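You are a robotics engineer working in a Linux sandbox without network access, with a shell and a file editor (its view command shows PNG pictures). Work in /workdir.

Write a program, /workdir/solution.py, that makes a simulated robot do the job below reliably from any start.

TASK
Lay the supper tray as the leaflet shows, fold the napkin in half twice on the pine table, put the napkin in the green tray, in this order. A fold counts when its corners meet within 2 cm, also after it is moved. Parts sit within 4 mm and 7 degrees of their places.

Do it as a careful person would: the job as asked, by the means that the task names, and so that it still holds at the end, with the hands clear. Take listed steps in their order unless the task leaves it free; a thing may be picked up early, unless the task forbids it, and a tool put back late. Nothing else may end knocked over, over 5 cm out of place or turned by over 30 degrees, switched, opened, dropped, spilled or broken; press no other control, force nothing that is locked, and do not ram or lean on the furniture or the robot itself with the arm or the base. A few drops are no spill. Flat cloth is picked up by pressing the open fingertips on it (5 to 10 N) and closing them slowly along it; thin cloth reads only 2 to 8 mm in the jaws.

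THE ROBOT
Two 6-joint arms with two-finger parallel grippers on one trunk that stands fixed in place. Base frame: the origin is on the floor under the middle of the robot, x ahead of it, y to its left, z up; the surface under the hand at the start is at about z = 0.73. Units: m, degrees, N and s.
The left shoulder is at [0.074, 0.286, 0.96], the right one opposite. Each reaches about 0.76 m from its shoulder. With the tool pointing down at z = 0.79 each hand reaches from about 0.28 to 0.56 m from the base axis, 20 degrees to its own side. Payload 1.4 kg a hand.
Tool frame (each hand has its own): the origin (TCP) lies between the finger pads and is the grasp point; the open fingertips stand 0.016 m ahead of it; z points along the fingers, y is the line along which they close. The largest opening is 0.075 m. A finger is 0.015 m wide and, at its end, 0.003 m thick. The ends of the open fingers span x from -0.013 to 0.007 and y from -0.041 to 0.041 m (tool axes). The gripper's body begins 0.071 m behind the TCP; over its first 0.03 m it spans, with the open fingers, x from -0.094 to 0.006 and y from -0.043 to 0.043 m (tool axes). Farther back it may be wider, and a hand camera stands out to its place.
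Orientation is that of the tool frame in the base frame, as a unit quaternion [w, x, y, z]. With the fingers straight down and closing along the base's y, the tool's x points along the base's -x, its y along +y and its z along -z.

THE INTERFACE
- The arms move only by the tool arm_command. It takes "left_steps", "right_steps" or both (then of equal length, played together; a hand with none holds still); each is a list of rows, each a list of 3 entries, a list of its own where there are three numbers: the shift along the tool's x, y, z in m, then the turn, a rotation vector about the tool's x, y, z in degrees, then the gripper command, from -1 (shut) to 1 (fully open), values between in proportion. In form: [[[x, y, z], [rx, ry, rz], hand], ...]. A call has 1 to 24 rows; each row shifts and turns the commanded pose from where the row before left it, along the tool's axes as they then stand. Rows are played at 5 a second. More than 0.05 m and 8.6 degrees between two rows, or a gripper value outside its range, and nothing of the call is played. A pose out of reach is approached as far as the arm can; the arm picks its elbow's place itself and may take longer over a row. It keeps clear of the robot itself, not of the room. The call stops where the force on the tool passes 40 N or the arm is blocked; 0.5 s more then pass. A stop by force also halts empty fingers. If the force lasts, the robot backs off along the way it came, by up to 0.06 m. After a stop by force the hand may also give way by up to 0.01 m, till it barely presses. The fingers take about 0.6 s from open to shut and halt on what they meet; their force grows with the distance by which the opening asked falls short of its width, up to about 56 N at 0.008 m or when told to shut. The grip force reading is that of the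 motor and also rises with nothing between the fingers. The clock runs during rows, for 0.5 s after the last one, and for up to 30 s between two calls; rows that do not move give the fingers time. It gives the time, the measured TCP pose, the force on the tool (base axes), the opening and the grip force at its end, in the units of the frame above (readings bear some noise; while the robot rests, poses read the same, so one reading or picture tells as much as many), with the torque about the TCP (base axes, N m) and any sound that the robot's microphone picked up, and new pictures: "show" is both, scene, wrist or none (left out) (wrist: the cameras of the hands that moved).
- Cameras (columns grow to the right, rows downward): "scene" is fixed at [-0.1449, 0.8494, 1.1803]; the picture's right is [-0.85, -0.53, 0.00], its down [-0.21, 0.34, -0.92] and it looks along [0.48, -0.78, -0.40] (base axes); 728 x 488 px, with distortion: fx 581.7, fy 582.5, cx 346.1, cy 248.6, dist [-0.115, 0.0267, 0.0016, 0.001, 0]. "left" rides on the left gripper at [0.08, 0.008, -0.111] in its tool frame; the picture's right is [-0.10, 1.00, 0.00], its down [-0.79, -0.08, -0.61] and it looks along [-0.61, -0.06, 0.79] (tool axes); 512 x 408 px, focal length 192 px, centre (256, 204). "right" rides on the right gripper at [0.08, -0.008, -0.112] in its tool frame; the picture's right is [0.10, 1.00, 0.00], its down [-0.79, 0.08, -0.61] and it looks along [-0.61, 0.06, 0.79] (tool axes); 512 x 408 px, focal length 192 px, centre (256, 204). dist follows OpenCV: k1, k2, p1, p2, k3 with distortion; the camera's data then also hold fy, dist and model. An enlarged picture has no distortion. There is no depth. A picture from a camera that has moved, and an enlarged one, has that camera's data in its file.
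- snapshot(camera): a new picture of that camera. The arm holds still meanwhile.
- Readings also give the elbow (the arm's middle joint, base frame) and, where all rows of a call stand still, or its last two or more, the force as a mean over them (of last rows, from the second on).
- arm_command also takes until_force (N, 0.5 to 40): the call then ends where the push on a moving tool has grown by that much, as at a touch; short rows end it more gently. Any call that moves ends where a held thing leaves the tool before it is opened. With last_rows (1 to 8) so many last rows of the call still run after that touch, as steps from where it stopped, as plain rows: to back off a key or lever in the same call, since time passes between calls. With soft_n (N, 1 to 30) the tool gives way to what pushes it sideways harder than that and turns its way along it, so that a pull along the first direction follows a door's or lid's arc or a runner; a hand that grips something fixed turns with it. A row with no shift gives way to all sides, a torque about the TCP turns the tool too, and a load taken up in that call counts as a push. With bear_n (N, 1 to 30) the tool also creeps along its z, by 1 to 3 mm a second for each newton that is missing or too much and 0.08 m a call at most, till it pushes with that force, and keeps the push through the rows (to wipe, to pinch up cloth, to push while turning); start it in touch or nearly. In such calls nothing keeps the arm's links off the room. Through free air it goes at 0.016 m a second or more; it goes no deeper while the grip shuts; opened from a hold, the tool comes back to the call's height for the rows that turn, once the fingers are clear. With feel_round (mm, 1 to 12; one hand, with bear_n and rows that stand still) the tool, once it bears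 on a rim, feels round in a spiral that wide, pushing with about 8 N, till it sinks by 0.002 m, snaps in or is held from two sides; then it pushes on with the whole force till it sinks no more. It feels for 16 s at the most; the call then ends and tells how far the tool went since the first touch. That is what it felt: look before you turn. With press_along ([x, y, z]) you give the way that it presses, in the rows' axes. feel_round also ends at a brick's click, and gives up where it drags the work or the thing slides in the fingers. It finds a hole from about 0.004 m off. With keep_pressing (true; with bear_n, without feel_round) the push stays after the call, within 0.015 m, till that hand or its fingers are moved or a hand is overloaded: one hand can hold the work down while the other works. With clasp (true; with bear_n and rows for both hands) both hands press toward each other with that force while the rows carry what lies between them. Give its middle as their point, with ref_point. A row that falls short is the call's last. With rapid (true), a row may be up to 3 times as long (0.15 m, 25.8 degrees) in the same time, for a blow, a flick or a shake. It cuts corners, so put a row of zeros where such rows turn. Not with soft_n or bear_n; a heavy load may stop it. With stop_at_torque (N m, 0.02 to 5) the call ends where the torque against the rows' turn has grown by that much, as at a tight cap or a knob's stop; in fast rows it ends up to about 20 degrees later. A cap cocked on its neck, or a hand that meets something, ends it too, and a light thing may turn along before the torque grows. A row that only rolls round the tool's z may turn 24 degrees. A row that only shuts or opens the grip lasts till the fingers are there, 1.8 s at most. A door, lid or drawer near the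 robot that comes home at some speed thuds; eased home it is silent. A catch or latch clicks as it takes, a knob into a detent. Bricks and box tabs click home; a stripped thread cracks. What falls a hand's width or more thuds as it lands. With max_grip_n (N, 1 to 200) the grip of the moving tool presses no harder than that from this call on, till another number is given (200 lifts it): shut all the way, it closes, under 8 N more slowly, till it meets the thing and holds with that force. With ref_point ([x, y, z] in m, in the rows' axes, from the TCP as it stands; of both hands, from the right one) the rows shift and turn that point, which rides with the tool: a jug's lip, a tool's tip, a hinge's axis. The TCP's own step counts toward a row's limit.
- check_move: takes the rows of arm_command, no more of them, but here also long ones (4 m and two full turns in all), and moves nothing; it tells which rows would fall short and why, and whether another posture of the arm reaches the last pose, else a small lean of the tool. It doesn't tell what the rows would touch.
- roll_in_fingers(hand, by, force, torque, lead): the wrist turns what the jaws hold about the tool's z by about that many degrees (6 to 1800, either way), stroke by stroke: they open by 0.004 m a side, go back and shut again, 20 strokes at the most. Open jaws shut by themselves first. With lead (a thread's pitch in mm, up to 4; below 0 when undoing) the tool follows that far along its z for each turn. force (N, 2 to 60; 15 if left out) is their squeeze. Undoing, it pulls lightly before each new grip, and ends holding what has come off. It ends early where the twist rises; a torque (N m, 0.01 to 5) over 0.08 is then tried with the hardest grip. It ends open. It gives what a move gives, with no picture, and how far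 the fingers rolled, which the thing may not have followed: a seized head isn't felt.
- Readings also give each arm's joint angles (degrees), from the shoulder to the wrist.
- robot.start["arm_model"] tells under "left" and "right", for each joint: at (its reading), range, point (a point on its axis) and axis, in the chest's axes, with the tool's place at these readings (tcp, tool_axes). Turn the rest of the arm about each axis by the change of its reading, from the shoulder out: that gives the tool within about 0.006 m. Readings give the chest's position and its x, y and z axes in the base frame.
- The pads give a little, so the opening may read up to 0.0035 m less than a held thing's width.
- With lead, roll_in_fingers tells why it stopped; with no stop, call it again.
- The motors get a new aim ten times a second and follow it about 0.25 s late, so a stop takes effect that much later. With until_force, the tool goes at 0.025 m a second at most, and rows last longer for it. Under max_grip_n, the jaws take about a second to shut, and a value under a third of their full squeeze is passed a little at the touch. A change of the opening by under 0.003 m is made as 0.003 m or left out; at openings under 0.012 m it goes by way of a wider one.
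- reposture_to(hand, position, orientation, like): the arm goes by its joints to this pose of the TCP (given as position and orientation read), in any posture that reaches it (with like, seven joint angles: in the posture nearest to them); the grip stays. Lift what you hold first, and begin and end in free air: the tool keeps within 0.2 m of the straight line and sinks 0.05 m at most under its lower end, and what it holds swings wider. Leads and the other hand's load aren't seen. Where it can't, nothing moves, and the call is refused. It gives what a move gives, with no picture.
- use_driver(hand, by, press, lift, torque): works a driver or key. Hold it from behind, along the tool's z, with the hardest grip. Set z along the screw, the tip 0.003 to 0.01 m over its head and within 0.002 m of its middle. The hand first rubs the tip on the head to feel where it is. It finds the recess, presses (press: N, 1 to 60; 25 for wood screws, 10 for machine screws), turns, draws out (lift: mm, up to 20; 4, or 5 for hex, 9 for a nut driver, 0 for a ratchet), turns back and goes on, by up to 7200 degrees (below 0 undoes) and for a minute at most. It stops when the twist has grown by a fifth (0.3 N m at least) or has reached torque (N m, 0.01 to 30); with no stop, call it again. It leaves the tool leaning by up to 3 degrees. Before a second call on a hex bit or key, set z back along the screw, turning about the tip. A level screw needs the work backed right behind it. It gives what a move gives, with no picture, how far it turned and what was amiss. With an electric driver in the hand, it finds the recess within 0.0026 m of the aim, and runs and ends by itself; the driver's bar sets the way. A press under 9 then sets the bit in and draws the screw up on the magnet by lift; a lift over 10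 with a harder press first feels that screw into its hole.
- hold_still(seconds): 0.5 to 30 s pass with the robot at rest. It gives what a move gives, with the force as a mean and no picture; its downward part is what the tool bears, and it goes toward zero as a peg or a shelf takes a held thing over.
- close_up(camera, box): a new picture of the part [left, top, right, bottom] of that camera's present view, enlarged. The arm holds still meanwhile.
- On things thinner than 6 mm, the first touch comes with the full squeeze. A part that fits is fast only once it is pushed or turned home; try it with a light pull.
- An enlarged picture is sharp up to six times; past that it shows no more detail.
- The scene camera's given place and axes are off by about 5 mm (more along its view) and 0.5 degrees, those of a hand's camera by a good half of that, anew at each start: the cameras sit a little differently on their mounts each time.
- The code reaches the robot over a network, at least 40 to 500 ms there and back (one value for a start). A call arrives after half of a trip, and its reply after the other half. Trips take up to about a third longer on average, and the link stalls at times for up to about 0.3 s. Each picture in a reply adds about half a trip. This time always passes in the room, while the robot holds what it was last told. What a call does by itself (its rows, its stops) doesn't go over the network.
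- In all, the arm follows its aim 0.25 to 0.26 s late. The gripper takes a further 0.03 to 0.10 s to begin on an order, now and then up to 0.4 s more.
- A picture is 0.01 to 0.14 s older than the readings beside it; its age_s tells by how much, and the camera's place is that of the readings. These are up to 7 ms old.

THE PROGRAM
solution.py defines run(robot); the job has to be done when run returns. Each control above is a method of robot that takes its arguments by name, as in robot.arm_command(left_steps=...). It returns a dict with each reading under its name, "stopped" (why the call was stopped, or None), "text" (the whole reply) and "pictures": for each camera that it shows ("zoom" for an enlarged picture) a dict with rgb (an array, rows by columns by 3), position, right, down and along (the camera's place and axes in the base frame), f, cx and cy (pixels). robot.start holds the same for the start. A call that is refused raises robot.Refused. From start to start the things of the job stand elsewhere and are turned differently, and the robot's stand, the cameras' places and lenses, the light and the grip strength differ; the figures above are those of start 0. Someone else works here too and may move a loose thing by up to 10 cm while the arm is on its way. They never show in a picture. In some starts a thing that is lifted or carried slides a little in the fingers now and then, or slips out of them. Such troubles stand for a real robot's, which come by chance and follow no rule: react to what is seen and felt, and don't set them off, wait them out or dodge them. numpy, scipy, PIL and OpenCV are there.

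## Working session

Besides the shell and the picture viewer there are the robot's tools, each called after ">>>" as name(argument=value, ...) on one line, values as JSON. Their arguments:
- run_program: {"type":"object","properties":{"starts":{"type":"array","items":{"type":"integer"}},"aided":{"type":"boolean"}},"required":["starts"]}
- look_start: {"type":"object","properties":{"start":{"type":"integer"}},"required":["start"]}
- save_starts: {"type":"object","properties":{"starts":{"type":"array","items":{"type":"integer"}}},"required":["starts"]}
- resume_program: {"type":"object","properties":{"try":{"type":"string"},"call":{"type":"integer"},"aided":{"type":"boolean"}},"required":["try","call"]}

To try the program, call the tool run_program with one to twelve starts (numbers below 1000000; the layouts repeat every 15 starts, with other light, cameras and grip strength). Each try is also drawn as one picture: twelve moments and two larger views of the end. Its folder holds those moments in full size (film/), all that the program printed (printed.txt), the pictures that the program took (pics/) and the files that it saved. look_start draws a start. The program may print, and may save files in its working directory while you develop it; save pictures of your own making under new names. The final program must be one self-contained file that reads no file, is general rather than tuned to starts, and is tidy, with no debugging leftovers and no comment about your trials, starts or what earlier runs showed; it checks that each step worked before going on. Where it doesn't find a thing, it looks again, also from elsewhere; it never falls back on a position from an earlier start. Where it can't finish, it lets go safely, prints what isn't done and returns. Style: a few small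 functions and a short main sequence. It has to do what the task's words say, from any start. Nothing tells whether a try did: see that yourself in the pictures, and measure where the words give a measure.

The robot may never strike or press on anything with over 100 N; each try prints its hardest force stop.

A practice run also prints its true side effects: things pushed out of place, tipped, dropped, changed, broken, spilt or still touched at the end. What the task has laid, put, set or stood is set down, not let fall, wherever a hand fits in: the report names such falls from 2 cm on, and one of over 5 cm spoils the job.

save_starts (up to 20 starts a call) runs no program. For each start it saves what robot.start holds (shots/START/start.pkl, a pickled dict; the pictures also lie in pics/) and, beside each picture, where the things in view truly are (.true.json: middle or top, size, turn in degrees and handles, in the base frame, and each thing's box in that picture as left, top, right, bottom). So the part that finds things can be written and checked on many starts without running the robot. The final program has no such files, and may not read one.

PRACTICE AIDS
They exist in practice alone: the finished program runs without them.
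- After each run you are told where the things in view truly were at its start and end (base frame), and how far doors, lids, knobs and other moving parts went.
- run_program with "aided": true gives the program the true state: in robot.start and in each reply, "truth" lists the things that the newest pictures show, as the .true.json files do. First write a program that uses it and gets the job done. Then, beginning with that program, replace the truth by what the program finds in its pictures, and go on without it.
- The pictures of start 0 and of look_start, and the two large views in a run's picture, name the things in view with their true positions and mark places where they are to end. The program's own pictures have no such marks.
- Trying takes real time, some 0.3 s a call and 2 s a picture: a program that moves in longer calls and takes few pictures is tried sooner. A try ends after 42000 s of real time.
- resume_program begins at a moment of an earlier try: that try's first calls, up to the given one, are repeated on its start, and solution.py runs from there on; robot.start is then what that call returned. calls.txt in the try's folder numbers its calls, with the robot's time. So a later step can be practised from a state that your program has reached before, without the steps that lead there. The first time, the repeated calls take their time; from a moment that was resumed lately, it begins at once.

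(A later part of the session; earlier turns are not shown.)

```bash
cd /workdir && cat src/b_models.py src/c_seeing.py; grep -n "def level" -A8 src/a_base.py; cat dev/build.py
```

```text
# ---------------------------------------------------------------- what things look like

class Edge(namedtuple("Edge", "rows outward colour top_only")):
    """The outermost of some rows of points, one under the other; its colour falls off outward.

    With top_only it counts only where the topmost row is outermost.
    """

    def seen_from(self, camera):
        rays = self.rows - camera[:3, 3]
        outermost = np.arctan2(np.sum(rays * self.outward, axis=2), -rays[..., 2]).argmax(axis=0)
        points = self.rows[outermost, np.arange(len(outermost))]
        return points, np.cross(UP, self.outward), ~(self.top_only & (outermost > 0))


class Silhouette(namedtuple("Silhouette", "body cover colour")):
    """The outline of a convex body, where another one does not cover it."""

    def seen_from(self, camera):
        def flat(points):
            local = apply(np.linalg.inv(camera), points)
            return np.float32(1000 * local[:, :2] / local[:, 2:])

        corners = self.body[cv2.convexHull(flat(self.body), clockwise=True, returnPoints=False).ravel()]
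        points = np.concatenate([np.linspace(a, b, 1 + int(np.linalg.norm(b - a) / 0.004), endpoint=False)
                                 for a, b in zip(corners, np.roll(corners, -1, axis=0))])
        ways, cover = np.roll(points, -1, axis=0) - points, cv2.convexHull(flat(self.cover))
        shown = [cv2.pointPolygonTest(cover, point.tolist(), True) < -5 for point in flat(points + ways / 2)]
        return points + ways / 2, unit(ways), np.array(shown)


PINE_WARMTH, PINE_TINT, PINE_LIGHT = 0.39, 0.04, 115
GRIPPER_GREY = (1.07, 1, 0.91)
CONTRAST = {
    "red": lambda r, g, b: r - 1.6 * g + 0.45 * b,
    "gold": lambda r, g, b: g - 0.6 * b,
    "green": lambda r, g, b: (1.5 * g - r - 0.5 * b) * 70 / (g + 60),
    "celadon": lambda r, g, b: 1.6 * g - r,
    "navy": lambda r, g, b: b - r,
    "white": lambda r, g, b: np.minimum(r, b),
}


def lathed(profile):
    return np.concatenate([circle(radius) + z * UP for radius, z in profile])


def round_edge(profile, colour, top_only=False, centre=(0, 0), sense=1):
    return Edge(lathed(profile).reshape(len(profile), -1, 3) + (*centre, 0), sense * circle(1.0), colour, top_only)


def straight_edges(corners, heights, colour, trim, top_only=False):
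    """The sides of an anticlockwise polygon, without its corners."""
    corners, edges = np.pad(corners, ((0, 0), (0, 1))), []
    for a, b in zip(corners, np.roll(corners, -1, axis=0)):
        along, count = unit(b - a), max(6, int(np.linalg.norm(b - a) / 0.008))
        rows = np.array([np.linspace(a + trim * along, b - trim * along, count) + z * UP for z in heights])
        edges.append(Edge(rows, np.tile(np.cross(along, UP), (count, 1)), colour, top_only))
    return edges


def rectangle(x, y):
    return np.array([(x, y), (-x, y), (-x, -y), (x, -y)])


TRAY_HALF, TRAY_FLOOR, REST_TOP = (0.085, 0.1375), 0.005, 0.0195
# The ears and the bed of a chopstick rest: their middle along x, half their length, and their height.
REST = [(-0.07, 0.002, 0.025), (-0.056, 0.012, REST_TOP), (-0.042, 0.002, 0.025)]
GREEN_HALF, GREEN_RIM = 0.105, 0.030
STICK_HALF, STICK_THICK, STAND_TOP = 0.1053, 0.007, 0.0135
NAPKIN, CLOTH = 0.322, 0.0013

# What stands in the hands' way: half its ground plan, its height, and how much it leans back.
Box = namedtuple("Box", "half height slope")
BOXES = {
    "tray": Box(TRAY_HALF, 0.012, 0),
    "green tray": Box((GREEN_HALF, GREEN_HALF), GREEN_RIM, 0),
    "stand": Box((0.032, 0.095), 0.02, 0),
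    "leaflet": Box((0.09, 0.21), 0.27, 0.7),
}

# The rim's radius and height, the same for points down the wall, and the radius of the foot.
Vessel = namedtuple("Vessel", "radius height wall foot colour")
VESSELS = {
    "rice bowl": Vessel(0.0497, 0.0545, [(0.0497, 0.0545), (0.043, 0.023)], 0.0243, "white"),
    "relish dish": Vessel(0.0287, 0.0265, [(0.0265, 0.0265), (0.0287, 0.0255), (0.0273, 0.013)], 0.0182, "green"),
    "tea cup": Vessel(0.0267, 0.0575, [(0.0267, 0.0575), (0.0255, 0.02), (0.0248, 0.014)], 0.0201, "navy"),
}
FOOT, RING = 0.006, 0.0043    # the height of the feet, and how far outside them the tray's gold rings run
STICKS = ("first chopstick", "second chopstick")

# The leaflet's steps, as places in the tray's frame: x away from the diner, y to the diner's left.
PLACES = {
    "rice bowl": (0.0225, 0.078, TRAY_FLOOR),
    "relish dish": (0.030, -0.018, TRAY_FLOOR),
    "tea cup": (0.030, -0.094, TRAY_FLOOR),
    "first chopstick": (-0.061, 0, REST_TOP + STICK_THICK / 2),
    "second chopstick": (-0.05, 0, REST_TOP + STICK_THICK / 2),
}
# The jaws' opening before a thing is taken, while it is held, and to let it go.
OPENINGS = {"rice bowl": (0.03, 0.005, 0.02), "relish dish": (WIDE, 0.057, 0.068),
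            "tea cup": (WIDE, 0.053, 0.066), **dict.fromkeys(STICKS, (0.018, 0.006, 0.0095))}

STICK_PLAN = rectangle(0.003, STICK_HALF) * [(0.8, 1), (0.8, 1), (1.17, 1), (1.17, 1)]
# A chopstick's outline, and that of its top alone for when its sides are in the shade. The third edge is the thick end.
STICK_OUTLINES = [straight_edges(STICK_PLAN, heights, "white", 0.001) for heights in ((0.003, -0.003), (0.003,))]
BODIES = {**{name: lathed([*v.wall, (v.foot, 0)]) for name, v in VESSELS.items()},
          **dict.fromkeys(STICKS, np.concatenate([side.rows[0] for side in STICK_OUTLINES[0]]))}
EDGES = {
    # The vessels are known by their rims alone, as their glossy walls mirror what they stand on.
    "rice bowl": [round_edge([VESSELS["rice bowl"][:2]], "white")],
    "relish dish": [round_edge([VESSELS["relish dish"][:2]], "celadon")],
    "tea cup": [round_edge([(0.0267, 0.0575), (0.0255, 0.013)], "navy", True),
                round_edge([(0.0235, 0.0575)], "navy", sense=-1)],
    "tray": straight_edges(rectangle(*TRAY_HALF), (0.013, 0.004), "red", 0.016)
    + [round_edge([(v.foot + RING + sense * 0.002, z) for z in (0.010, TRAY_FLOOR)], "gold", True,
                  PLACES[name][:2], sense) for name, v in VESSELS.items() for sense in (1, -1)]
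    + [side for (x, half, top), y in itertools.product(REST, (-0.06, 0.06))
       for side in straight_edges(rectangle(half, 0.0046) + (x, y), (top, TRAY_FLOOR), "gold", 0.0015, True)[::2]],
    "green tray": straight_edges(rectangle(GREEN_HALF, GREEN_HALF), (GREEN_RIM, 0), "green", 0.02, True),
}


def side_edges(name):
    """Of a vessel that shows from the side, as it does in the hand, all of the outline is used."""
    vessel = VESSELS[name]
    body, foot = (lathed([*part, (vessel.foot, FOOT)]) for part in (vessel.wall, [(vessel.foot, 0)]))
    return [Silhouette(body, foot, vessel.colour), Silhouette(foot, body, vessel.colour), *EDGES[name][1:]]


# Convex pieces of the gripper in the tool's frame; a finger's y counts from its inner face.
FINGER = [
    [(0.006, 0, TIP), (0.006, 0.003, TIP), (-0.009, 0, TIP), (-0.009, 0.003, TIP),
     (0.006, 0, -0.056), (0.006, 0.022, -0.056), (-0.05, 0, -0.056), (-0.05, 0.022, -0.056)],
    [(-0.009, 0, TIP), (-0.094, 0, -0.05), (-0.094, 0.008, -0.056), (0, 0, -0.056), (0, 0.02, -0.056)],
]
PALM = list(itertools.product((-0.09, 0.006), (-0.05, 0.05), (-0.056, -0.1)))
WRIST = [list(itertools.product((0.0, 0.1), (-0.025, 0.025), (-0.1, -0.135))),
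         [*itertools.product((-0.09, 0.0), (-0.045, 0.045), (-0.1, -0.2)), (-0.108, 0, -0.1)]]
FINGER_END = np.array([(0.005, 0.0077, -0.012), (0.006, 0.0027, 0.015), (0.006, 0.0002, TIP),
                       (-0.008, 0.0002, TIP), (-0.02, 0.0002, 0.004)])


def gripper_pieces(opening):
    return [(np.array(piece) + [0, opening / 2, 0]) * [1, side, 1]
            for piece in FINGER for side in (1, -1)] + [np.array(PALM)]


# ---------------------------------------------------------------- seeing

class Arm:
    """One arm with the estimate of its errors."""

    # Joint offsets, shift of the base, shift of the tool, shift and turn of the camera.
    SIGMA = np.r_[np.radians([0.5, 1, 1, 4, 3, 4]), [0.02] * 3, [0.006] * 3, [0.003] * 3, [0.005] * 3]
    # What those leave unexplained; it changes as the joints move.
    SLACK = np.array([0.0012] * 3 + [0.004] * 3)

    def __init__(self, robot, hand, estimate):
        start = robot.start
        self.robot, self.hand, self.estimate, self.slack = robot, hand, estimate, hand + " slack"
        self.chain = Chain(start["arm_model"][hand], np.array(start["chest position"]))
        self.joints, self.side = self.chain.home, 1 if hand == "left" else -1
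        estimate.reset(hand, 0.0, self.SIGMA)
        estimate.reset(self.slack, 0.0, self.SLACK)
        self.read(start)
        self.aim, self.asked, self.load = self.reading, self.opening, 0.0
        self.mount = np.linalg.inv(self.reading) @ camera_reading(start["pictures"][hand])
        self.gains = colour_gains(start["pictures"][hand]["rgb"])
        self.anchor()

    def anchor(self):
        """Take in that the fingertips lie within some millimetres of their reading."""
        def residuals(mean):
            return (self.tool(mean=mean) - self.reading)[:3, 3] / 0.007
        self.estimate.update(residuals, [self.hand], 9)

    def read(self, reply):
        w, x, y, z = reply[self.hand + "_orientation"]
        self.opening = reply[self.hand + "_opening"]
        self.force = np.array(reply.get(self.hand + "_mean force", reply[self.hand + "_force"]))
        self.follow(pose(reply[self.hand + "_position"], Rotation.from_quat([x, y, z, w]).as_matrix()))

    def follow(self, reading):
        joints = self.chain.inverse(reading, self.joints)[0]
        kept = np.exp(-np.linalg.norm(joints - self.joints))
        self.estimate.fade(self.slack, kept, self.SLACK * np.sqrt(1 - kept ** 2))
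        self.reading, self.joints = reading, joints

    def tool(self, joints=None, mean=None):
        errors, slack = self.estimate.get(self.hand, mean), self.estimate.get(self.slack, mean)
        frame = self.chain.forward((self.joints if joints is None else joints) + errors[:6])[0]
        return pose(apply(frame, errors[9:12]) + errors[6:9] + slack[:3], turn(slack[3:]) @ frame[:3, :3])

    def camera_in_tool(self, mean=None):
        errors = self.estimate.get(self.hand, mean)
        return pose(self.mount[:3, 3] + errors[12:15], turn(errors[15:]) @ self.mount[:3, :3])

    def joints_for(self, target):
        """The joint readings at which the tool truly has this pose, and the distance left over."""
        errors, slack = self.estimate.get(self.hand), self.estimate.get(self.slack)
        rotation = turn(-slack[3:]) @ target[:3, :3]
        position = target[:3, 3] - slack[:3] - errors[6:9] - rotation @ errors[9:12]
        joints, miss = self.chain.inverse(pose(position, rotation), self.chain.home)
        return joints - errors[:6], miss

    def reading_for(self, target):
        joints = self.joints_for(target)[0]
        return self.chain.forward(joints)[0] @ np.linalg.inv(self.tool(joints)) @ target

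    def bend(self, joints):
        """The elbow's angle, less a margin for how far the wrist truly lies from where it reads."""
        shift = np.r_[self.estimate.get(self.hand)[6:9], 0, 0, 0]
        change = np.linalg.pinv(self.chain.forward(joints)[1])[2] @ shift
        return joints[2] + min(0.75 * change, -0.5 * change)

    def room(self, target):
        """Degrees left to the nearest joint limit, or to a stretched elbow; below 0 out of reach."""
        joints, miss = self.joints_for(target)
        if miss > 1e-3:
            return -90.0
        low, high = self.chain.limits.T
        return np.degrees(min(*(joints - low), *(high - joints), 2 * (self.bend(joints) - STRETCHED)))

    def nearer(self, target, by):
        return shifted(target, by * unit((self.chain.points[0] - target[:3, 3]) * (1, 1, 0)))

    def check_reach(self, target):
        if self.room(target) < 0 and self.room(self.nearer(target, 0.012)) < 0:
            raise Failed("a pose is out of reach")

    def drawn_in(self, reading):
        """This reading, or one nearer to the shoulder if it would stretch the elbow."""
        for _ in range(20):
            if self.bend(self.chain.inverse(reading, self.joints)[0]) > STRETCHED - 0.02:
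                break
            reading = self.nearer(reading, 0.004)
        return reading


def camera_reading(picture):
    axes = np.c_[picture["right"], picture["down"], picture["along"]]
    return pose(picture["position"], turn(turn_of(axes)))


def hues(rgb):
    """How far each pixel tends to yellow rather than blue, and to red rather than green."""
    r, g, b = np.moveaxis(np.log(rgb + 6), -1, 0)
    return g - b, r - 1.45 * g + 0.45 * b


def colour_gains(rgb):
    """The gains that take out a camera's colour cast and dimness: roughly by the grey gripper, then by the pine."""
    rgb, (height, width) = cv2.blur(np.float32(rgb), (3, 3)), rgb.shape[:2]
    gripper = rgb[int(0.7 * height):, int(0.4 * width):int(0.6 * width)].mean(axis=(0, 1))
    gains = GRIPPER_GREY / gripper * gripper[1]
    for _ in range(3):
        warm, tint = hues(rgb * gains)
        woody = (rgb[..., 0] > 45) & (rgb[..., 0] < 250) & (np.abs(tint - PINE_TINT) < 0.17) & (warm > 0.25)
        if woody.mean() > 0.02:
            excess = np.median(warm[woody]) - PINE_WARMTH
            gains *= np.exp([PINE_TINT - np.median(tint[woody]) - 0.45 * excess, 0, excess])
            gains *= max(1, PINE_LIGHT / np.median(rgb[woody, 1])) / gains[1]
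    return np.float32(gains)


class View:
    """A picture from a hand's camera. It is to be used before that hand moves on."""

    def __init__(self, arm, picture):
        arm.follow(camera_reading(picture) @ np.linalg.inv(arm.mount))
        self.arm, self.f, self.centre = arm, picture["f"], np.array([picture["cx"], picture["cy"]]) - 0.5
        self.rgb = cv2.GaussianBlur(picture["rgb"] * arm.gains, (0, 0), 0.7)

    def camera(self, mean=None):
        return self.arm.tool(mean=mean) @ self.arm.camera_in_tool(mean)

    def pixels(self, points, camera=None):
        local = apply(np.linalg.inv(self.camera() if camera is None else camera), points)
        return self.f * local[..., :2] / np.maximum(local[..., 2:], 1e-3) + self.centre

    def on_plane(self, pixels, z):
        camera = self.camera()
        rays = np.c_[(pixels - self.centre) / self.f, np.ones(len(pixels))] @ camera[:3, :3].T
        return camera[:3, 3] + rays * (z - camera[2, 3]) / np.minimum(rays[:, 2:], -1e-3)

    def open_pixels(self):
        """1 where the hand's own gripper doesn't hide the room."""
        mask = np.ones(self.rgb.shape[:2], np.float32)
        for piece in gripper_pieces(self.arm.opening):
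            blot(mask, self.pixels(piece, self.arm.camera_in_tool()), self.f / 50)
        return mask

    def colours(self):
        """Masks of the colours that tell the things apart."""
        warm, tint = hues(self.rgb)
        lit = self.rgb.max(axis=2) > 30
        woody = lit & (np.abs(tint) < 0.13) & (warm > 0.25)
        wood = np.median(warm[woody]) if woody.mean() > 0.05 else PINE_WARMTH
        blue = ndimage.binary_opening(lit & (warm < wood - 0.52) & (tint < -0.16))
        return {
            "red": lit & (tint > 0.25),
            "brown": (tint > 0.14) & (warm > 0.1),
            "green": lit & (tint < -0.16) & (warm > -0.04),
            "blue": blue,
            "cloth": lit & (warm < wood - 0.45) & (self.rgb[..., 2] > 1.18 * self.rgb[..., 0]),
            "pale": lit & (warm < wood - 0.28) & (tint > -0.2),
            "navy": (warm < wood - 0.48) & ~ndimage.binary_dilation(blue, iterations=4),
            "wood": woody & (warm > wood - 0.14),
            "white": (np.abs(tint) < 0.1) & (warm > -0.1) & (warm < wood - 0.2) & (self.rgb[..., 1] > 70),
        }


def blot(mask, pixels, border):
    """Clear the mask inside the hull of these pixels, and along it."""
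    outline = cv2.convexHull(np.int32(pixels.round()))
    cv2.fillConvexPoly(mask, outline, 0)
    cv2.polylines(mask, [outline], True, 0, int(border))


def sample(image, pixels):
    pixels = np.float32(np.clip(pixels, -9999, 9999))
    return cv2.remap(np.float32(image), pixels[..., 0], pixels[..., 1], cv2.INTER_LINEAR)


def find_edge(view, edge, camera, reach, clear):
    """Search across an edge for its step in colour: its points in view, their pixels, normals, success.

    The camera's pose is given in the frame of the thing.
    """
    points, directions, shown = edge.seen_from(camera)
    pixels, rows = view.pixels(points, camera), np.arange(len(points))
    along = unit(view.pixels(points + 1e-4 * directions, camera) - pixels)
    normals = along[:, ::-1] * [-1, 1]
    scale = view.f / np.linalg.norm(points - camera[:3, 3], axis=1)
    offsets = np.outer(np.maximum(reach * scale, 2.5), np.linspace(-1.25, 1.25, 51))
    lines = pixels[:, None] + offsets[..., None] * normals[:, None]
    profile = np.mean([sample(view.rgb, lines + aside * along[:, None]) for aside in (-1.5, 0, 1.5)], axis=0)
    spacing = np.median(offsets[:, 1] - offsets[:, 0])
    blur = max(1.0, 0.8 / spacing)
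    drop = -ndimage.gaussian_filter1d(CONTRAST[edge.colour](*np.moveaxis(profile, -1, 0)), blur, order=1)
    drop *= 2.5 * blur / (profile.mean(axis=(1, 2))[:, None] + 20)
    merit = drop * np.exp(-np.linspace(-1, 1, 51) ** 2)
    peaks = (merit == ndimage.maximum_filter1d(merit, 5)) & (drop > 0.04)
    best = 5 + np.argmax((merit * peaks)[:, 5:-5], axis=1)
    found = peaks[rows, best]
    free = sample(clear, lines) > 0.99
    seen = free[:, 20:31].all(axis=1) & shown
    found &= free[rows, best - 4] & free[rows, best + 4]
    return [a[seen] for a in (points, lines[rows, best], normals / np.hypot(1, 0.0008 * scale)[:, None], found)]


def unhidden(view, name):
    """1 where neither the gripper nor a vessel hides this thing."""
    estimate, clear = view.arm.estimate, view.open_pixels()

    def distance(thing):
        return np.linalg.norm(estimate.get(thing)[:2] - view.camera()[:2, 3])

    for other in VESSELS.keys() & estimate.slots.keys() - {name}:
        outline = view.pixels(apply(estimate.where(other), BODIES[other]))
        if np.abs(outline).max() < 1e4 and (name not in VESSELS or distance(other) < distance(name) + 0.03):
            blot(clear, outline, view.f / 30)
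    return clear


def fit(view, name, reach=0.005, least=0.55, mean=None, edges=None):
    """Lay a thing's edges on the picture; if enough of them match, update its pose and the arm's errors."""
    estimate, clear = view.arm.estimate, unhidden(view, name)
    mean = estimate.mean if mean is None else mean

    def residuals(values):
        expected = view.pixels(apply(estimate.where(name, values), points[found]), view.camera(values))
        return np.sum((expected - pixels[found]) * normals[found], axis=1)

    for width in [*np.geomspace(reach, 0.0015, 2 + int(reach / 0.004)), 0.0015]:
        camera = np.linalg.inv(estimate.where(name, mean)) @ view.camera(mean)
        parts = [find_edge(view, edge, camera, width, clear) for edge in edges or EDGES[name]]
        points, pixels, normals, found = map(np.concatenate, zip(*parts))
        if found.sum() < 12:
            return False
        mean, cov = estimate.solve(residuals, [view.arm.hand, view.arm.slack, name], mean, max(0.8, width / 0.003))
    matched = np.sum(np.abs(residuals(mean)) < 1.0)
    TRACE("fit", view, name, mean, points, pixels, found, matched, residuals(mean))  # DEV
    if matched < max(12, least * len(found)):
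        return False
    estimate.mean, estimate.cov = mean, cov
    return True


def fit_fingers(view):
    """Correct the camera's place on the hand by where the ends of the open fingers show."""
    arm = view.arm
    ends = [(FINGER_END + [0, arm.opening / 2, 0]) * [1, side, 1] for side in (1, -1)]
    slopes = np.gradient(cv2.GaussianBlur(np.log(view.rgb + 10), (0, 0), view.f / 400), axis=(1, 0))
    shifts = np.array(list(itertools.product(np.linspace(-0.07, 0.07, 85) * view.f, repeat=2)))
    seen = []
    for end in ends:
        corners = view.pixels(end, arm.camera_in_tool())
        outline = np.concatenate([np.linspace(a, b, count, endpoint=False)
                                  for a, b, count in zip(corners, corners[1:], (24, 4, 12, 12))])
        along, lines = unit(np.diff(outline, axis=0)), outline[:-1] + shifts[:, None]
        step = sample(slopes[0], lines) * along[:, 1:] - sample(slopes[1], lines) * along[:, :1]
        seen.append(corners[2] + shifts[np.sqrt(np.linalg.norm(step, axis=2)).sum(axis=1).argmax()])

    def residuals(mean):
        expected = view.pixels([end[2] for end in ends], arm.camera_in_tool(mean))
        return np.ravel(expected - seen) / (0.003 * view.f)

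    arm.estimate.update(residuals, [arm.hand], 6)
    TRACE("fingers", np.round(residuals(arm.estimate.mean), 1))  # DEV


# The table seen from above, as a grid of cells.
CELL = 0.002
GRID = np.stack(np.meshgrid(np.arange(0.1, 0.9, CELL), np.arange(-0.7, 0.6, CELL), indexing="ij"), axis=-1)


def from_above(view, z=TABLE):
    """The colour masks laid on the level plane at z; under "seen", where the view reaches."""
    pixels = view.pixels(np.dstack([GRID, np.full(GRID.shape[:2], z)]))
    seen = sample(view.open_pixels(), pixels) > 0.99
    masks = {name: seen & (sample(mask, pixels) > 0.5) for name, mask in view.colours().items()}
    masks["cloth"] &= sample(unhidden(view, "napkin"), pixels) > 0.99
    return {"seen": seen, "rgb": sample(view.rgb, pixels), **masks}


def stencil(outlines, yaw, margin):
    """Grid masks of some convex outlines turned by yaw, and of a band round them."""
    size = int((np.linalg.norm(np.concatenate(outlines), axis=1).max() + margin) / CELL) + 2
    inside = np.zeros((2 * size + 1, 2 * size + 1), np.uint8)
    for outline in outlines:
        cells = outline[:, :2] @ flat_pose(0, 0, 0, yaw)[:2, :2].T / CELL + size
        cv2.fillConvexPoly(inside, np.int32(cells[:, ::-1].round()), 1)
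    distance = cv2.distanceTransform(1 - inside, cv2.DIST_L2, 3) * CELL
    return np.float32(inside), np.float32((distance > 0.4 * margin) & (distance < margin))


def best_match(mask, around, seen, outlines, yaws=(0,), margin=0.02):
    """Where the outlines are filled by one mask and surrounded by the other: (score, x, y, yaw)."""
    def share(image, kernel):
        total, visible = (cv2.filter2D(np.float32(a), -1, kernel, borderType=cv2.BORDER_CONSTANT)
                          for a in (image & seen, seen))
        return total / np.maximum(visible, 0.6 * kernel.sum())

    matches = []
    for yaw in yaws:
        inside, band = stencil(outlines, yaw, margin)
        score = share(mask, inside) * share(around, band)
        score = cv2.GaussianBlur(score, (0, 0), 2)
        cell = np.unravel_index(score.argmax(), score.shape)
        matches.append((score[cell], *GRID[cell], yaw))
    return max(matches)


57:def level(frame):
58-    return flat_pose(*frame[:3, 3], yaw_of(frame[:3, 0]))
59-
60-
61-def lean_of(frame):
62-    return np.degrees(np.arccos(np.clip(frame[2, 2], -1, 1)))
63-
64-
65-def apply(frame, points):
"""build.py final | build.py a.py+b.py+.. [RUN:CALL ...] -> solution.py ; RUN:CALL embeds the state after that call (resume(r) restores it)"""
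import sys,glob,pickle,zlib,base64,numpy as np
src=''.join(open(f).read() for f in sorted(glob.glob('/workdir/src/*.py')))
a=sys.argv[1:]
if a==['final']: out=''.join(l for l in src.splitlines(True) if not l.rstrip().endswith('# DEV')).rstrip()+'\n'
else:
    out=src+open('/workdir/dev/head.py').read(); B={}
    for x in a[1:]:
        run,call=x.split(':'); log=pickle.load(open('/workdir/runs/%s/log.pkl'%run.replace('_','_start'),'rb')); call=int(call)
        s={k:v for k,v in log[0][2].items() if k not in('truth','text')}
        s['pictures']={c:{**p,'rgb':np.zeros_like(p['rgb'])} for c,p in s['pictures'].items()}
        T={}
        for e in log[:call+1]:
            for t in e[2].get('truth') or []: T[t['name']]=t
        r=[e[2] for e in log[:call+1] if 'left_position' in e[2]][-1]
        B[int(run.split('_')[1])]=(list(r['left_position'])+list(r['right_position']),base64.b64encode(zlib.compress(pickle.dumps((s,log[call+1][3],T)))).decode())
    out+='\nBLOBS=%r\n'%B
    if a: out+=''.join(open('/workdir/dev/'+f).read() for f in a[0].split('+'))
compile(out,'solution.py','exec'); open('/workdir/solution.py','w').write(out); print(len(out.splitlines()),'lines')
```

```bash
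cd /workdir && cat src/j_folding.py; ls dev | grep -v '^[etvp][0-9]' | tr '\n' ' '
```

```text
# ---------------------------------------------------------------- folding the napkin

GATHERING = 0.049    # the opening from which the jaws gather the first fold
INSET = 0.016        # how far from the napkin's sides they do so


def extent(values):
    if len(values) < 10:
        raise Failed("the napkin's edge is not in sight")
    return np.quantile(values, (0.002, 0.998))


def ends_of(view, frame, height=0.0):
    """Where the napkin begins and ends along this frame's y axis."""
    x, y = cloth_points(from_above(view, TABLE + height), frame).T
    TRACE("NOTE ends", np.round(extent(y[np.abs(x) < 0.02]) * 1e3))  # DEV
    return extent(y[np.abs(x) < 0.02])


def end_of_strip(view, frame, side):
    """How far the middle of the strip's left (1) or right (-1) end lies from this frame's origin."""
    x, y = cloth_points(from_above(view), frame).T
    edge = extent(y[np.abs(x) < 0.02])[int(side > 0)]
    near, far = extent(x[np.abs(y - edge + side * 0.025) < 0.01])
    middle = (2 * (min(near, far - 0.148) + NAPKIN / 4) + far - NAPKIN / 4) / 3    # the far hem is seen at a slant
    TRACE("NOTE end", round(middle * 1e3), round(edge * 1e3))  # DEV
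    return np.array([np.clip(middle, -0.02, 0.02), edge, 0])


def side_of(view, frame):
    """Of the napkin's side at this frame's origin: where it begins and ends along x, and where it lies along y."""
    masks = from_above(view)
    masks["cloth"] = ndimage.binary_dilation(masks["cloth"], iterations=7, mask=masks["pale"])    # seen flat, it pales
    x, y = cloth_points(masks, frame).T
    outward = y * view.arm.side
    near, far = extent(x[(outward < -0.02) & (outward > -0.06)])
    TRACE("side", view.arm.hand, round(near * 1e3), round(far * 1e3))  # DEV
    return near, far, view.arm.side * extent(outward[np.abs(x) < 0.03])[1]


def from_side(arm, frame, spot):
    """The tool's pose at this spot when it faces the napkin's side as squarely as the arm's reach allows."""
    for yaw in (90, 83, 76):
        with contextlib.suppress(Failed):
            choices = [frame[:3, :3] @ pointing(-arm.side * yaw, tilt) for tilt in range(5, 41, 5)]
            return tips_at(spot, reaching(arm, [spot, spot + HOVER * UP], choices, GATHERING))
    raise Failed("the napkin is out of reach")


def aim_at_middle(arms, frame, biases):
    """The hands' poses on the middles of the napkin's two sides, and how much of each side's length is in rucks."""
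    sides = {arm: frame @ pose((0, arm.side * NAPKIN / 2, 0)) for arm in arms}
    targets = {arm: from_side(arm, frame, apply(sides[arm], (0, -arm.side * INSET, CLOTH))) for arm in arms}
    rucks = {}
    for (arm, view), bias in zip(hover(targets, GATHERING).items(), biases):
        near, far, edge = side_of(view, sides[arm])
        if abs(edge) > 0.025 or abs(near + far) > 0.06:
            spread_napkin(arms, rucked=True)
            raise Failed("the napkin's side is not where it was seen")
        spot = apply(sides[arm], ((near + far) / 2 + bias, edge - arm.side * INSET, CLOTH))
        targets[arm] = from_side(arm, frame, spot)
        rucks[arm] = NAPKIN - (far - near)
    return targets, rucks


def pinch_ridge(frame, targets):
    """Pinch up a ridge across the napkin; how much farther ahead than it should each side then begins and ends."""
    press(targets, 9)
    for arm in targets:
        feel_height(arm, CLOTH)
    rub(targets, 0.018)
    TRACE("napkin", "gathered")  # DEV
    ease_off(targets, 0.005, 0.011)
    reply = shut(list(targets), 0.009, show="wrist")
    TRACE("napkin", "pinched")  # DEV
    sides = [side_of(look(arm, reply), pose(tip(arm) + arm.side * INSET * frame[:3, 1], frame[:3, :3]))[:2]
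             for arm in targets]
    return np.subtract(sides, (0.015 - NAPKIN / 2, NAPKIN / 2 - 0.021)).T


def take_by_middle(arms):
    """Spread the napkin and pinch up its middle line, one hand at each side; its frame and the hands' poses."""
    biases = np.zeros(2)
    for leeway in np.linspace(0, 0.005, 9):    # each try leaves a crease
        frame = spread_napkin(arms, rucked=leeway > 0)
        targets, rucks = aim_at_middle(arms, frame, biases)
        rucked = {arm: targets[arm] for arm in arms if not -0.018 < rucks[arm] < 0.01 + 4 * leeway}
        if not rucked:
            short, skews = pinch_ridge(frame, targets)
            # Where much of a side's near half seems to be missing, the green tray hides it.
            even = max([np.ptp([*skews, 0]), *short[short < 0.045]]) < 0.0095 + leeway
            if even and all(0.0004 < arm.opening < 0.004 for arm in arms):
                return frame, targets
            biases = np.clip(biases + 0.004 * np.sign(skews) * (np.abs(skews) > 0.008), -0.005, 0.005)
        print("Trying the first fold again:", "the napkin is rucked" if rucked else "its middle line was missed")
        smooth(rucked or targets)
    raise Failed("the fingers do not get hold of the napkin's middle line")


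def rub(targets, opening):
    """Slowly close or open the fingers while they press at these poses."""
    stroke({arm: [(target, width, arm.load) for width in np.linspace(arm.asked, opening, 7)[1:]]
            for arm, target in targets.items()})


def smooth(targets):
    """Draw a ridge flat by opening the fingers while they press on either side of it."""
    grip(list(targets), 0.032)
    press(targets, 9)
    rub(targets, WIDE)
    TRACE("napkin", "smoothed")  # DEV
    ease_off(targets, 0.01, 0.03, HOVER)


def place_for_strip(arm):
    """Where the napkin is to lie after its first fold: beyond the tray, its left end in easy reach of this arm."""
    def strain(middles, yaw):
        wrist = middles + (apply(flat_pose(0, 0, 0, yaw), (-0.085, 0.14, 0)) - arm.chain.points[0])[:2]
        too_far = np.maximum(np.linalg.norm(wrist, axis=1) - 0.455, 0)
        return (0.0004 * yaw) ** 2 + 0.015 * (middles[:, 1] - wish[1, 3]) ** 2 + 0.013 * too_far ** 2

    gaps = {"green tray": 0.05, "tray": 0.022, "stand": 0.025, "leaflet": 0.005}
    wish = flat_pose(arm.estimate.get("tray")[0] + 0.22, -0.125)
    return free_place(arm.estimate, (0.1, NAPKIN / 2), gaps, wish, strain)[0]


def fold_across(arms):
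    """The first fold: lift the napkin by its middle line and lay it down with both halves trailing."""
    estimate, place = arms[0].estimate, place_for_strip(arms[1])
    TRACE("NOTE strip", np.round(place[:2, 3] - [estimate.get("tray")[0], 0], 3), round(yaw_of(place[:3, 0])))  # DEV
    frame, targets = take_by_middle(arms)
    axes = {arm: frame[:3, :3].T @ targets[arm][:3, :3] for arm in arms}
    half = np.linalg.norm(tip(arms[0]) - tip(arms[1])) / 2 + 0.001
    hem = apply(place, np.linspace((0.1, -half, 0.005), (0.1, half, 0.005), 9))
    run = np.clip(min(box_gaps(estimate, hem + 0.05 * UP, ["leaflet"]).min() - 0.045,
                      0.66 - np.linalg.norm((hem[0] - arms[1].chain.points[0])[:2])), 0, 0.04)
    TRACE("NOTE strip", "run", round(run * 1e3))  # DEV

    def station(arm, base, x, height, lean):
        point = apply(base, (x, arm.side * half, height))
        leans = sorted(range(0, 61, 5), key=lambda other: abs(other - lean))
        return tips_at(point, reaching(arm, [point], [base[:3, :3] @ leaned(axes[arm], AHEAD, a) for a in leans], 0))

    move({arm: [shifted(arm.tool(), 0.04 * UP), station(arm, frame, 0, 0.175, 10),
                station(arm, place, 0.1 + run, 0.17, 40)] for arm in arms}, step=0.02)
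    check_held(arms)
    # On this arc the cloth stays taut, so its hems trail and can't buckle under.
    way = [(0.095 + run, 0.15, 40), (0.0, 0.128, 40), (-0.052, 0.085, 35), (-0.078, 0.035, 25), (-0.09, 0.012, 25)]
    move({arm: [station(arm, place, *stop) for stop in way] for arm in arms}, step=0.02)
    check_held(arms)
    move({arm: [shifted(arm.tool(), (-0.002, 0, 0.004))] for arm in arms}, opening=0.016)
    move({arm: [shifted(arm.tool(), by) for by in ((-0.006, 0, 0.025), (0, 0, 0.075))] for arm in arms}, step=0.015)
    expect_napkin(arms, place[:3, 3])


def layer_left(arm, end):
    """Whether cloth still lies flat beyond the outer finger, which then has taken the top layer alone."""
    beyond = np.abs((GRID - tip(arm)[:2]) @ end[:2, :2] - (0.015, 0.021)) < (0.01, 0.007)
    return from_above(glance(arm))["cloth"][beyond.all(axis=2)].mean() > 0.5


def turn_hem(arm, end):
    """A hem that stands across the jaws turns when they move along it. Held far off its middle, the end would coil."""
    moved = 0.0
    for _ in range(5):
        if arm.opening < 0.004 and moved < 0.01:
            return
        shift = 0.006 if arm.opening > 0.004 and moved < 0.015 else -moved
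        grip([arm], 0.018, 2)
        steer({arm: shifted(arm.tool(), shift * end[:3, 0])})
        shut([arm], 0.007, -0.005 * end[:3, 1] - 0.002 * UP)
        moved += shift
        TRACE("NOTE unjam", round(arm.opening * 1e3, 1))  # DEV


def scoop_end(arm, end):
    """Gather both layers at this frame's origin: one finger holds them down, the other sweeps in from the table.

    It tells the hand's axes, and the frame of the strip's end as it was last seen.
    """
    wide, narrow, force, depth = 0.052, 0.022, 6, 0.044
    axes = reaching(arm, [apply(end, (0, -0.02, height)) for height in (0, HOVER)],
                    [end[:3, :3] @ pointing(0, tilt) for tilt in range(20, 36, 2)], wide)

    def sweep(opening):
        rolled = leaned(axes, -end[:3, 1], np.degrees(step / opening))
        return finger_at(apply(end, (0, -depth, 2 * CLOTH)), rolled, -end[:3, 1], opening)

    # A thin hold means that the cloth slid away under the inner finger, so that finger is then set lower.
    for step, thinnest in ((0.002, 0.00205), (0.001, 0.0018), (0.0014, 0.0014)):
        end = end @ pose(end_of_strip(hover({arm: sweep(wide)}, wide)[arm], end, 1))
        press({arm: sweep(wide)}, force)
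        feel_height(arm, CLOTH)
        TRACE("tips", arm)  # DEV
        stroke({arm: [(sweep(opening), opening, force) for opening in np.linspace(wide, narrow, 8)[1:]]})
        ease_off({arm: advanced(arm.tool(), 0.3 * difference(arm.tool(), sweep(narrow)))}, 0.004, 0.008)
        TRACE("tips", arm)  # DEV
        shut([arm], 0.007, -0.011 * end[:3, 1] - 0.004 * UP)
        if arm.opening > 0.004:
            turn_hem(arm, end)
            thinnest = min(thinnest, 0.0018)
        TRACE("tips", arm)  # DEV
        TRACE("picture0", arm)  # DEV
        TRACE("napkin", "scooped")  # DEV
        if thinnest < arm.opening < 0.004 and not layer_left(arm, end):
            return axes, end
        grip([arm], narrow, 2)
        move({arm: [shifted(arm.tool(), HOVER * UP)]}, step=0.012)
    raise Failed("the fingers do not hold the two layers neatly")


def find_folded(arms, shares, within):
    """The frame of the napkin, which should be folded to these shares of its depth and width."""
    corners, model = find_napkin(arms)[0], SQUARE * (*shares, 0) * NAPKIN / 2
    frame = frame_of(corners, model)
    if np.linalg.norm(corners - apply(frame, model), axis=1).max() > within:
        raise Failed("the napkin's corners do not meet")
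    return frame


def crease(arm, edge, spots, yaw, opening):
    """Press the fold at this frame's origin flat, with the fingertips at these spots."""
    def target(x, y):
        point = apply(edge, (x, y, 3 * CLOTH))
        choices = [edge[:3, :3] @ pointing(yaw, tilt) for tilt in (10, 15, 20, 25, 30, 35, 5)]
        return {arm: tips_at(point, reaching(arm, [point, point + HOVER * UP], choices, opening))}

    edge = edge @ pose(ends_of(hover(target(0, -0.02), opening)[arm], edge, 0.008)[1] * LEFT)
    for spot in spots:
        move({arm: [shifted(target(*spot)[arm], 0.04 * UP)]})
        press(target(*spot), 8)
        ease_off(target(*spot), 0.01, 0.025, 0.04)


def stripe_gaps(view, end):
    """Where along this frame's x axis the stripe next to the napkin's open end is covered or bent."""
    x, y = ((GRID[from_above(view, TABLE + 4 * CLOTH)["white"]] - end[:2, 3]) @ end[:2, :2]).T
    bins, lines = np.linspace(-0.06, 0.06, 16), []
    for skew in np.arange(-0.25, 0.26, 0.05):
        cells = np.histogram2d(x, y - skew * x, (bins, np.linspace(0.018, 0.066, 13)))[0]
        lines += list((cells[:, 1:] + cells[:, :-1]).T > 0)
    return bins[1:][~max(lines, key=np.sum)] - 0.004


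def lay_wings(arm, end):
    """Where a corner of the top layer stays turned back, hook a finger under it and tip it over; the end's frame."""
    arc = np.array([(0.03, 0.105, 0.06), (0.03, 0.105, 0.011), (0.04, 0.062, 0.01), (0.045, 0.055, 0.022),
                    (0.047, 0.04, 0.029), (0.05, 0.02, 0.022), (0.05, 0.005, 0.012), (0.05, -0.02, 0.011),
                    (0.05, -0.02, 0.06)])
    choices = [leaned(pointing(0, tilt), -LEFT, lean) for lean in (20, 10, 0) for tilt in (20, 15, 25, 30, 10, 35, 5)]
    side = 0
    for _ in range(4):
        above = apply(end, (0, 0.04, 0.04))
        axes = reaching(arm, [above + HOVER * UP], [end[:3, :3] @ pointing(0, tilt) for tilt in (20, 25, 30)], 0.016)
        view = look(arm, move({arm: [tips_at(above + HOVER * UP, axes)]}, opening=0.016, show="wrist"))
        end = end @ pose(ends_of(view, end)[0] * LEFT)
        gaps = stripe_gaps(view, end)
        TRACE("NOTE gaps", np.round(gaps * 1e3))  # DEV
        TRACE("napkin", "wings")  # DEV
        if not len(gaps):
            break
        side = -side if side and np.ptp(gaps) > 0.06 else np.copysign(1, gaps.mean())
        points = apply(end, arc * (side, 1, 1))
        axes = reaching(arm, points, [end[:3, :3] @ choice for choice in choices], 0)
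        skim(arm, [tips_at(point, axes) for point in points], 0.0)
    return end


def press_corner(arm, end):
    """Stroke the outermost corner out and press it down, as it may have been bent."""
    points = apply(end, [(0.035, 0.055, 0.05), (0.035, 0.055, 0.011), (0.063, 0.022, 0.01)])
    axes = reaching(arm, points, [end[:3, :3] @ pointing(0, tilt) for tilt in (20, 15, 25, 30, 10, 35, 5)], 0.028)
    skim(arm, [tips_at(point, axes) for point in points], 0.028)
    target = tips_at(points[-1] - 0.007 * UP, axes)
    stroke({arm: [(target, arm.asked, force) for force in (0, 3, 6, 8, 8)]})
    ease_off({arm: target}, 0.01, 0.025, HOVER)


def fold_along(arms):
    """The second fold: roll the strip's left end over to its right end, low above the cloth, and stroke it out."""
    left, right = arms
    strip = find_folded(arms, (0.48, 1), 0.02)
    TRACE("napkin", "FOLD1")  # DEV
    move({left: [lookout(0.3, 0.2, 1.02, -10, 15)]})
    # Left round, the first fold is a stiff tube that would wind up instead of bending over.
    first_fold = strip @ flat_pose(-0.24 * NAPKIN, 0.08, 0, 90)
    crease(right, first_fold, [(x, -0.012) for x in (-0.05, -0.03, 0.03, 0.05)], -90, 0.04)
    TRACE("scene", apply(strip, (0, 0.08, 0)), 0.12)  # DEV
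    TRACE("napkin", "pressed")  # DEV
    axes, taken = scoop_end(right, strip @ pose(NAPKIN / 2 * LEFT))
    TRACE("scene", tip(right), 0.12)  # DEV
    beyond, end = (tip(right) - taken[:3, 3]) @ strip[:3, 0], strip @ pose(-NAPKIN / 2 * LEFT)
    last = reaching(right, [apply(end, (beyond, y, 0.01)) for y in (-0.02, 0.04)],
                    [end[:3, :3] @ pointing(0, tilt) for tilt in (20, 25, 30, 15, 35, 40)], 0.016)

    def station(y, height):
        point, share = apply(end, (beyond + 0.001, y, height)), np.interp(y, (0.12, 0.25), (1, 0))
        turned = turn(share * turn_of(last @ axes.T)) @ axes
        return tips_at(point, reaching(right, [point], [leaned(turned, AHEAD, more) for more in (0, 4, 8, 12)], 0))

    way = [(0.279, 0.034), (0.244, 0.052), (0.14, 0.052), (0.08, 0.045)]
    for stops in (way, way[-1:], way[-1:]):
        reply = move({right: [station(*stop) for stop in stops]}, step=0.012, show="wrist")
        check_held([right])
        slid = end_of_strip(look(right, reply), end, -1)
        end = end @ pose(slid)
        if slid[1] > -0.012:
            break
    # The farther the other end has slid toward the hand, the more cloth hangs beyond the jaws.
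    surplus = np.clip(NAPKIN - 0.011 - (taken - end)[:3, 3] @ strip[:3, 1], 0, 0.015)
    TRACE("NOTE surplus", round(surplus * 1e3, 1))  # DEV
    move({right: [station(0.048 + surplus, 0.045), station(0.036 + surplus, 0.018)]}, step=0.012)
    TRACE("napkin", "down")  # DEV
    move({right: [station(0.034 + surplus, 0.013)]}, step=0.006, opening=0.016)
    move({right: [station(-0.0225, 0.011), station(-0.0225, 0.06)]}, step=0.012)
    end = lay_wings(right, end)
    press_corner(right, end)
    expect_napkin(arms, apply(end, (0, NAPKIN / 4, 0)))
    TRACE("scene", apply(end, (0, 0.08, 0)), 0.14)  # DEV


def take_by_fold(arm, edge):
    """Slide one finger under the fold at this frame's origin and shut the other on it; the hand's tilt and depth."""
    wide, lift, outward = 0.04, 0.027, edge[:3, 1]
    axes = reaching(arm, [apply(edge, (0, y, z)) for y, z in ((-0.03, 0.02), (0, 0.02), (0, 0.02 + HOVER))],
                    [edge[:3, :3] @ leaned(pointing(0, tilt), -LEFT, lean)
                     for lean in (58, 52, 45) for tilt in np.arange(5, 41, 2.5)], wide)

    def below(y, height=0.002, opening=wide, flatter=0):
        return finger_at(apply(edge, (0, y, height)), leaned(axes, -outward, flatter), outward, opening)

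    more = next((more for more in (8, 4) if ease_of(arm, below(-0.008, lift, 0, more), 0) > 0.7), 0)
    TRACE("NOTE more", more)  # DEV
    # A thin hold has only the outer layer. A fold that has no overhang gets one when its foot is pushed in.
    for depth, thinnest in ((0.019, 0.00185), (0.029, 0.0016), (0.036, 0.001)):
        fold = ends_of(hover({arm: below(0.012)}, wide)[arm], edge, 0.008)[1]
        if abs(fold) > 0.03:
            raise Failed("the fold is not where it was seen")
        press({arm: below(fold + 0.01)}, 2.5)
        felt = (arm.tool() - below(0))[2, 3]
        stroke({arm: [(below(fold + y, felt + 0.002), wide, 0.3) for y in np.linspace(0.01, -depth - 0.003, 6)]})
        TRACE("drift", "under", {arm: below(fold - depth, felt + 0.002)})  # DEV
        TRACE("tips", arm)  # DEV
        # The better the jaws are in line with the cloth, the less they roll its outer layer round the fold.
        rows = [(0.008, wide, more / 2)] + [(lift - 0.3 * width, width, more) for width in np.linspace(wide, 0, 7)]
        stroke({arm: [(below(fold - depth, felt + height, width, flatter), width, 0)
                      for height, width, flatter in rows]})
        TRACE("tips", arm)  # DEV
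        TRACE("HELD", round(arm.opening * 1e3, 1))  # DEV
        TRACE("napkin", "held")  # DEV
        if arm.opening > thinnest:
            return np.degrees(np.arcsin(edge[:3, 0] @ axes[:, 2])), depth
        grip([arm], wide, 2)
        move({arm: [below(fold + 0.015, felt + lift)]}, step=0.015)
    raise Failed("the fingers do not get hold of the fold")


def draw_into_tray(arm, tilt, depth):
    """Draw the napkin over the green tray's rim, its open end trailing, and lay it down inside."""
    green = arm.estimate.where("green tray") @ pose(max(0.018 - depth, -0.01) * LEFT)

    def station(y, height, lean):
        for ahead, back, raised in itertools.product((0, 0.01, 0.025), range(0, 41, 8), (0, 12, 24)):
            axes = green[:3, :3] @ leaned(pointing(0, tilt - back), -LEFT, lean - raised)
            target = tips_at(apply(green, (ahead, y, height)), axes)
            if ease_of(arm, target, 0.016) > 0.6 and allowed(arm, [shifted(target, -0.005 * AHEAD)], arm.asked):
                TRACE("station", ahead, back, raised)  # DEV
                return target
        raise Failed("the green tray is out of reach")

    move({arm: [shifted(arm.tool(), (0, 0.02, 0.03))]}, step=0.012)
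    for stop in [(-0.17, 0.075, 42), (-0.07, 0.065, 42), (0, 0.055, 42), (0.066, 0.04, 30), (0.07, 0.025, 25)]:
        move({arm: [station(*stop)]}, step=0.016)
        check_held([arm])
    TRACE("scene", tip(arm) - (0, 0.06, 0.02), 0.17)  # DEV
    TRACE("napkin", "carried")  # DEV
    grip([arm], 0.016, 2)
    for stop in [(0.1, 0.07, 25), (0.08, 0.13, 12)]:
        move({arm: [station(*stop)]}, step=0.02)


def put_away(arms):
    """Crease the napkin's last fold, take it there and put it in the green tray."""
    left, right = arms
    edge = find_folded(arms, (0.48, 0.51), 0.027) @ pose(NAPKIN / 4 * LEFT)
    TRACE("napkin", "FOLD2")  # DEV
    crease(right, edge, [(x, -0.02) for x in (0.04, -0.04, 0)], 0, 0.014)    # so that it can't roll when it is gripped
    TRACE("napkin", "creased")  # DEV
    if np.linalg.norm((edge[:3, 3] - left.chain.points[0])[:2]) > 0.655:    # too far for the left hand
        spot = apply(edge, (0, -0.025, 2 * CLOTH))
        pull({right: [(spot, spot + 0.06 * edge[:3, 1])]})
        edge = edge @ pose(0.06 * LEFT)
        TRACE("napkin", "drawn")  # DEV
    move({right: [shifted(right.tool(), (-0.035, 0, 0.065)), lookout(0.33, -0.33, 0.95, 20, 5)]})
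    TRACE("scene", edge[:3, 3], 0.12)  # DEV
    draw_into_tray(left, *take_by_fold(left, edge))
    masks = overview(arms, TABLE + GREEN_RIM)
    inside = np.abs(cloth_points(masks, left.estimate.where("green tray"))).max(axis=1) < GREEN_HALF + 0.005
    TRACE("NOTE inside", round(inside.mean(), 3), len(inside))  # DEV
    TRACE("scene", left.estimate.get("green tray")[:3], 0.14)  # DEV
    TRACE("napkin", "TRAY")  # DEV
    if inside.mean() < 0.95:
        raise Failed("the napkin is not inside the green tray")


NOTES.md body.pkl build.py cal1.py cal2.py cal3.py cal4.py cal5.py carry.py cl.py cl2.py cl3.py col.py cs.py cs.sh dev1.py ed.py f1.py final_103.py final_104.py final_107.py final_124.py final_128.py final_132.py final_134.py final_137.py final_138.py final_143.py flat.py head.py j107.py k1.py k2.py k3.py keys.py last.sh lastp.py lay.py lev.sh lib0.py m1.jpg m2.jpg mont.py moved.py nap.py near.py o.txt off.py ov.pkl r1.txt r110.npy r113.npy r117.npy r2.txt r43.sh r92.npy rect.py reg.py res.py s121.py scoop.py scoops.pkl seq.py seq2.py show.py show2.py src_032 src_034 src_035 src_036 src_038 src_042 src_058 src_076 src_079 src_089 src_098 src_099 src_100 sum.sh t.py tips.py top.py tr.py v.py worst.py x.sh 
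```

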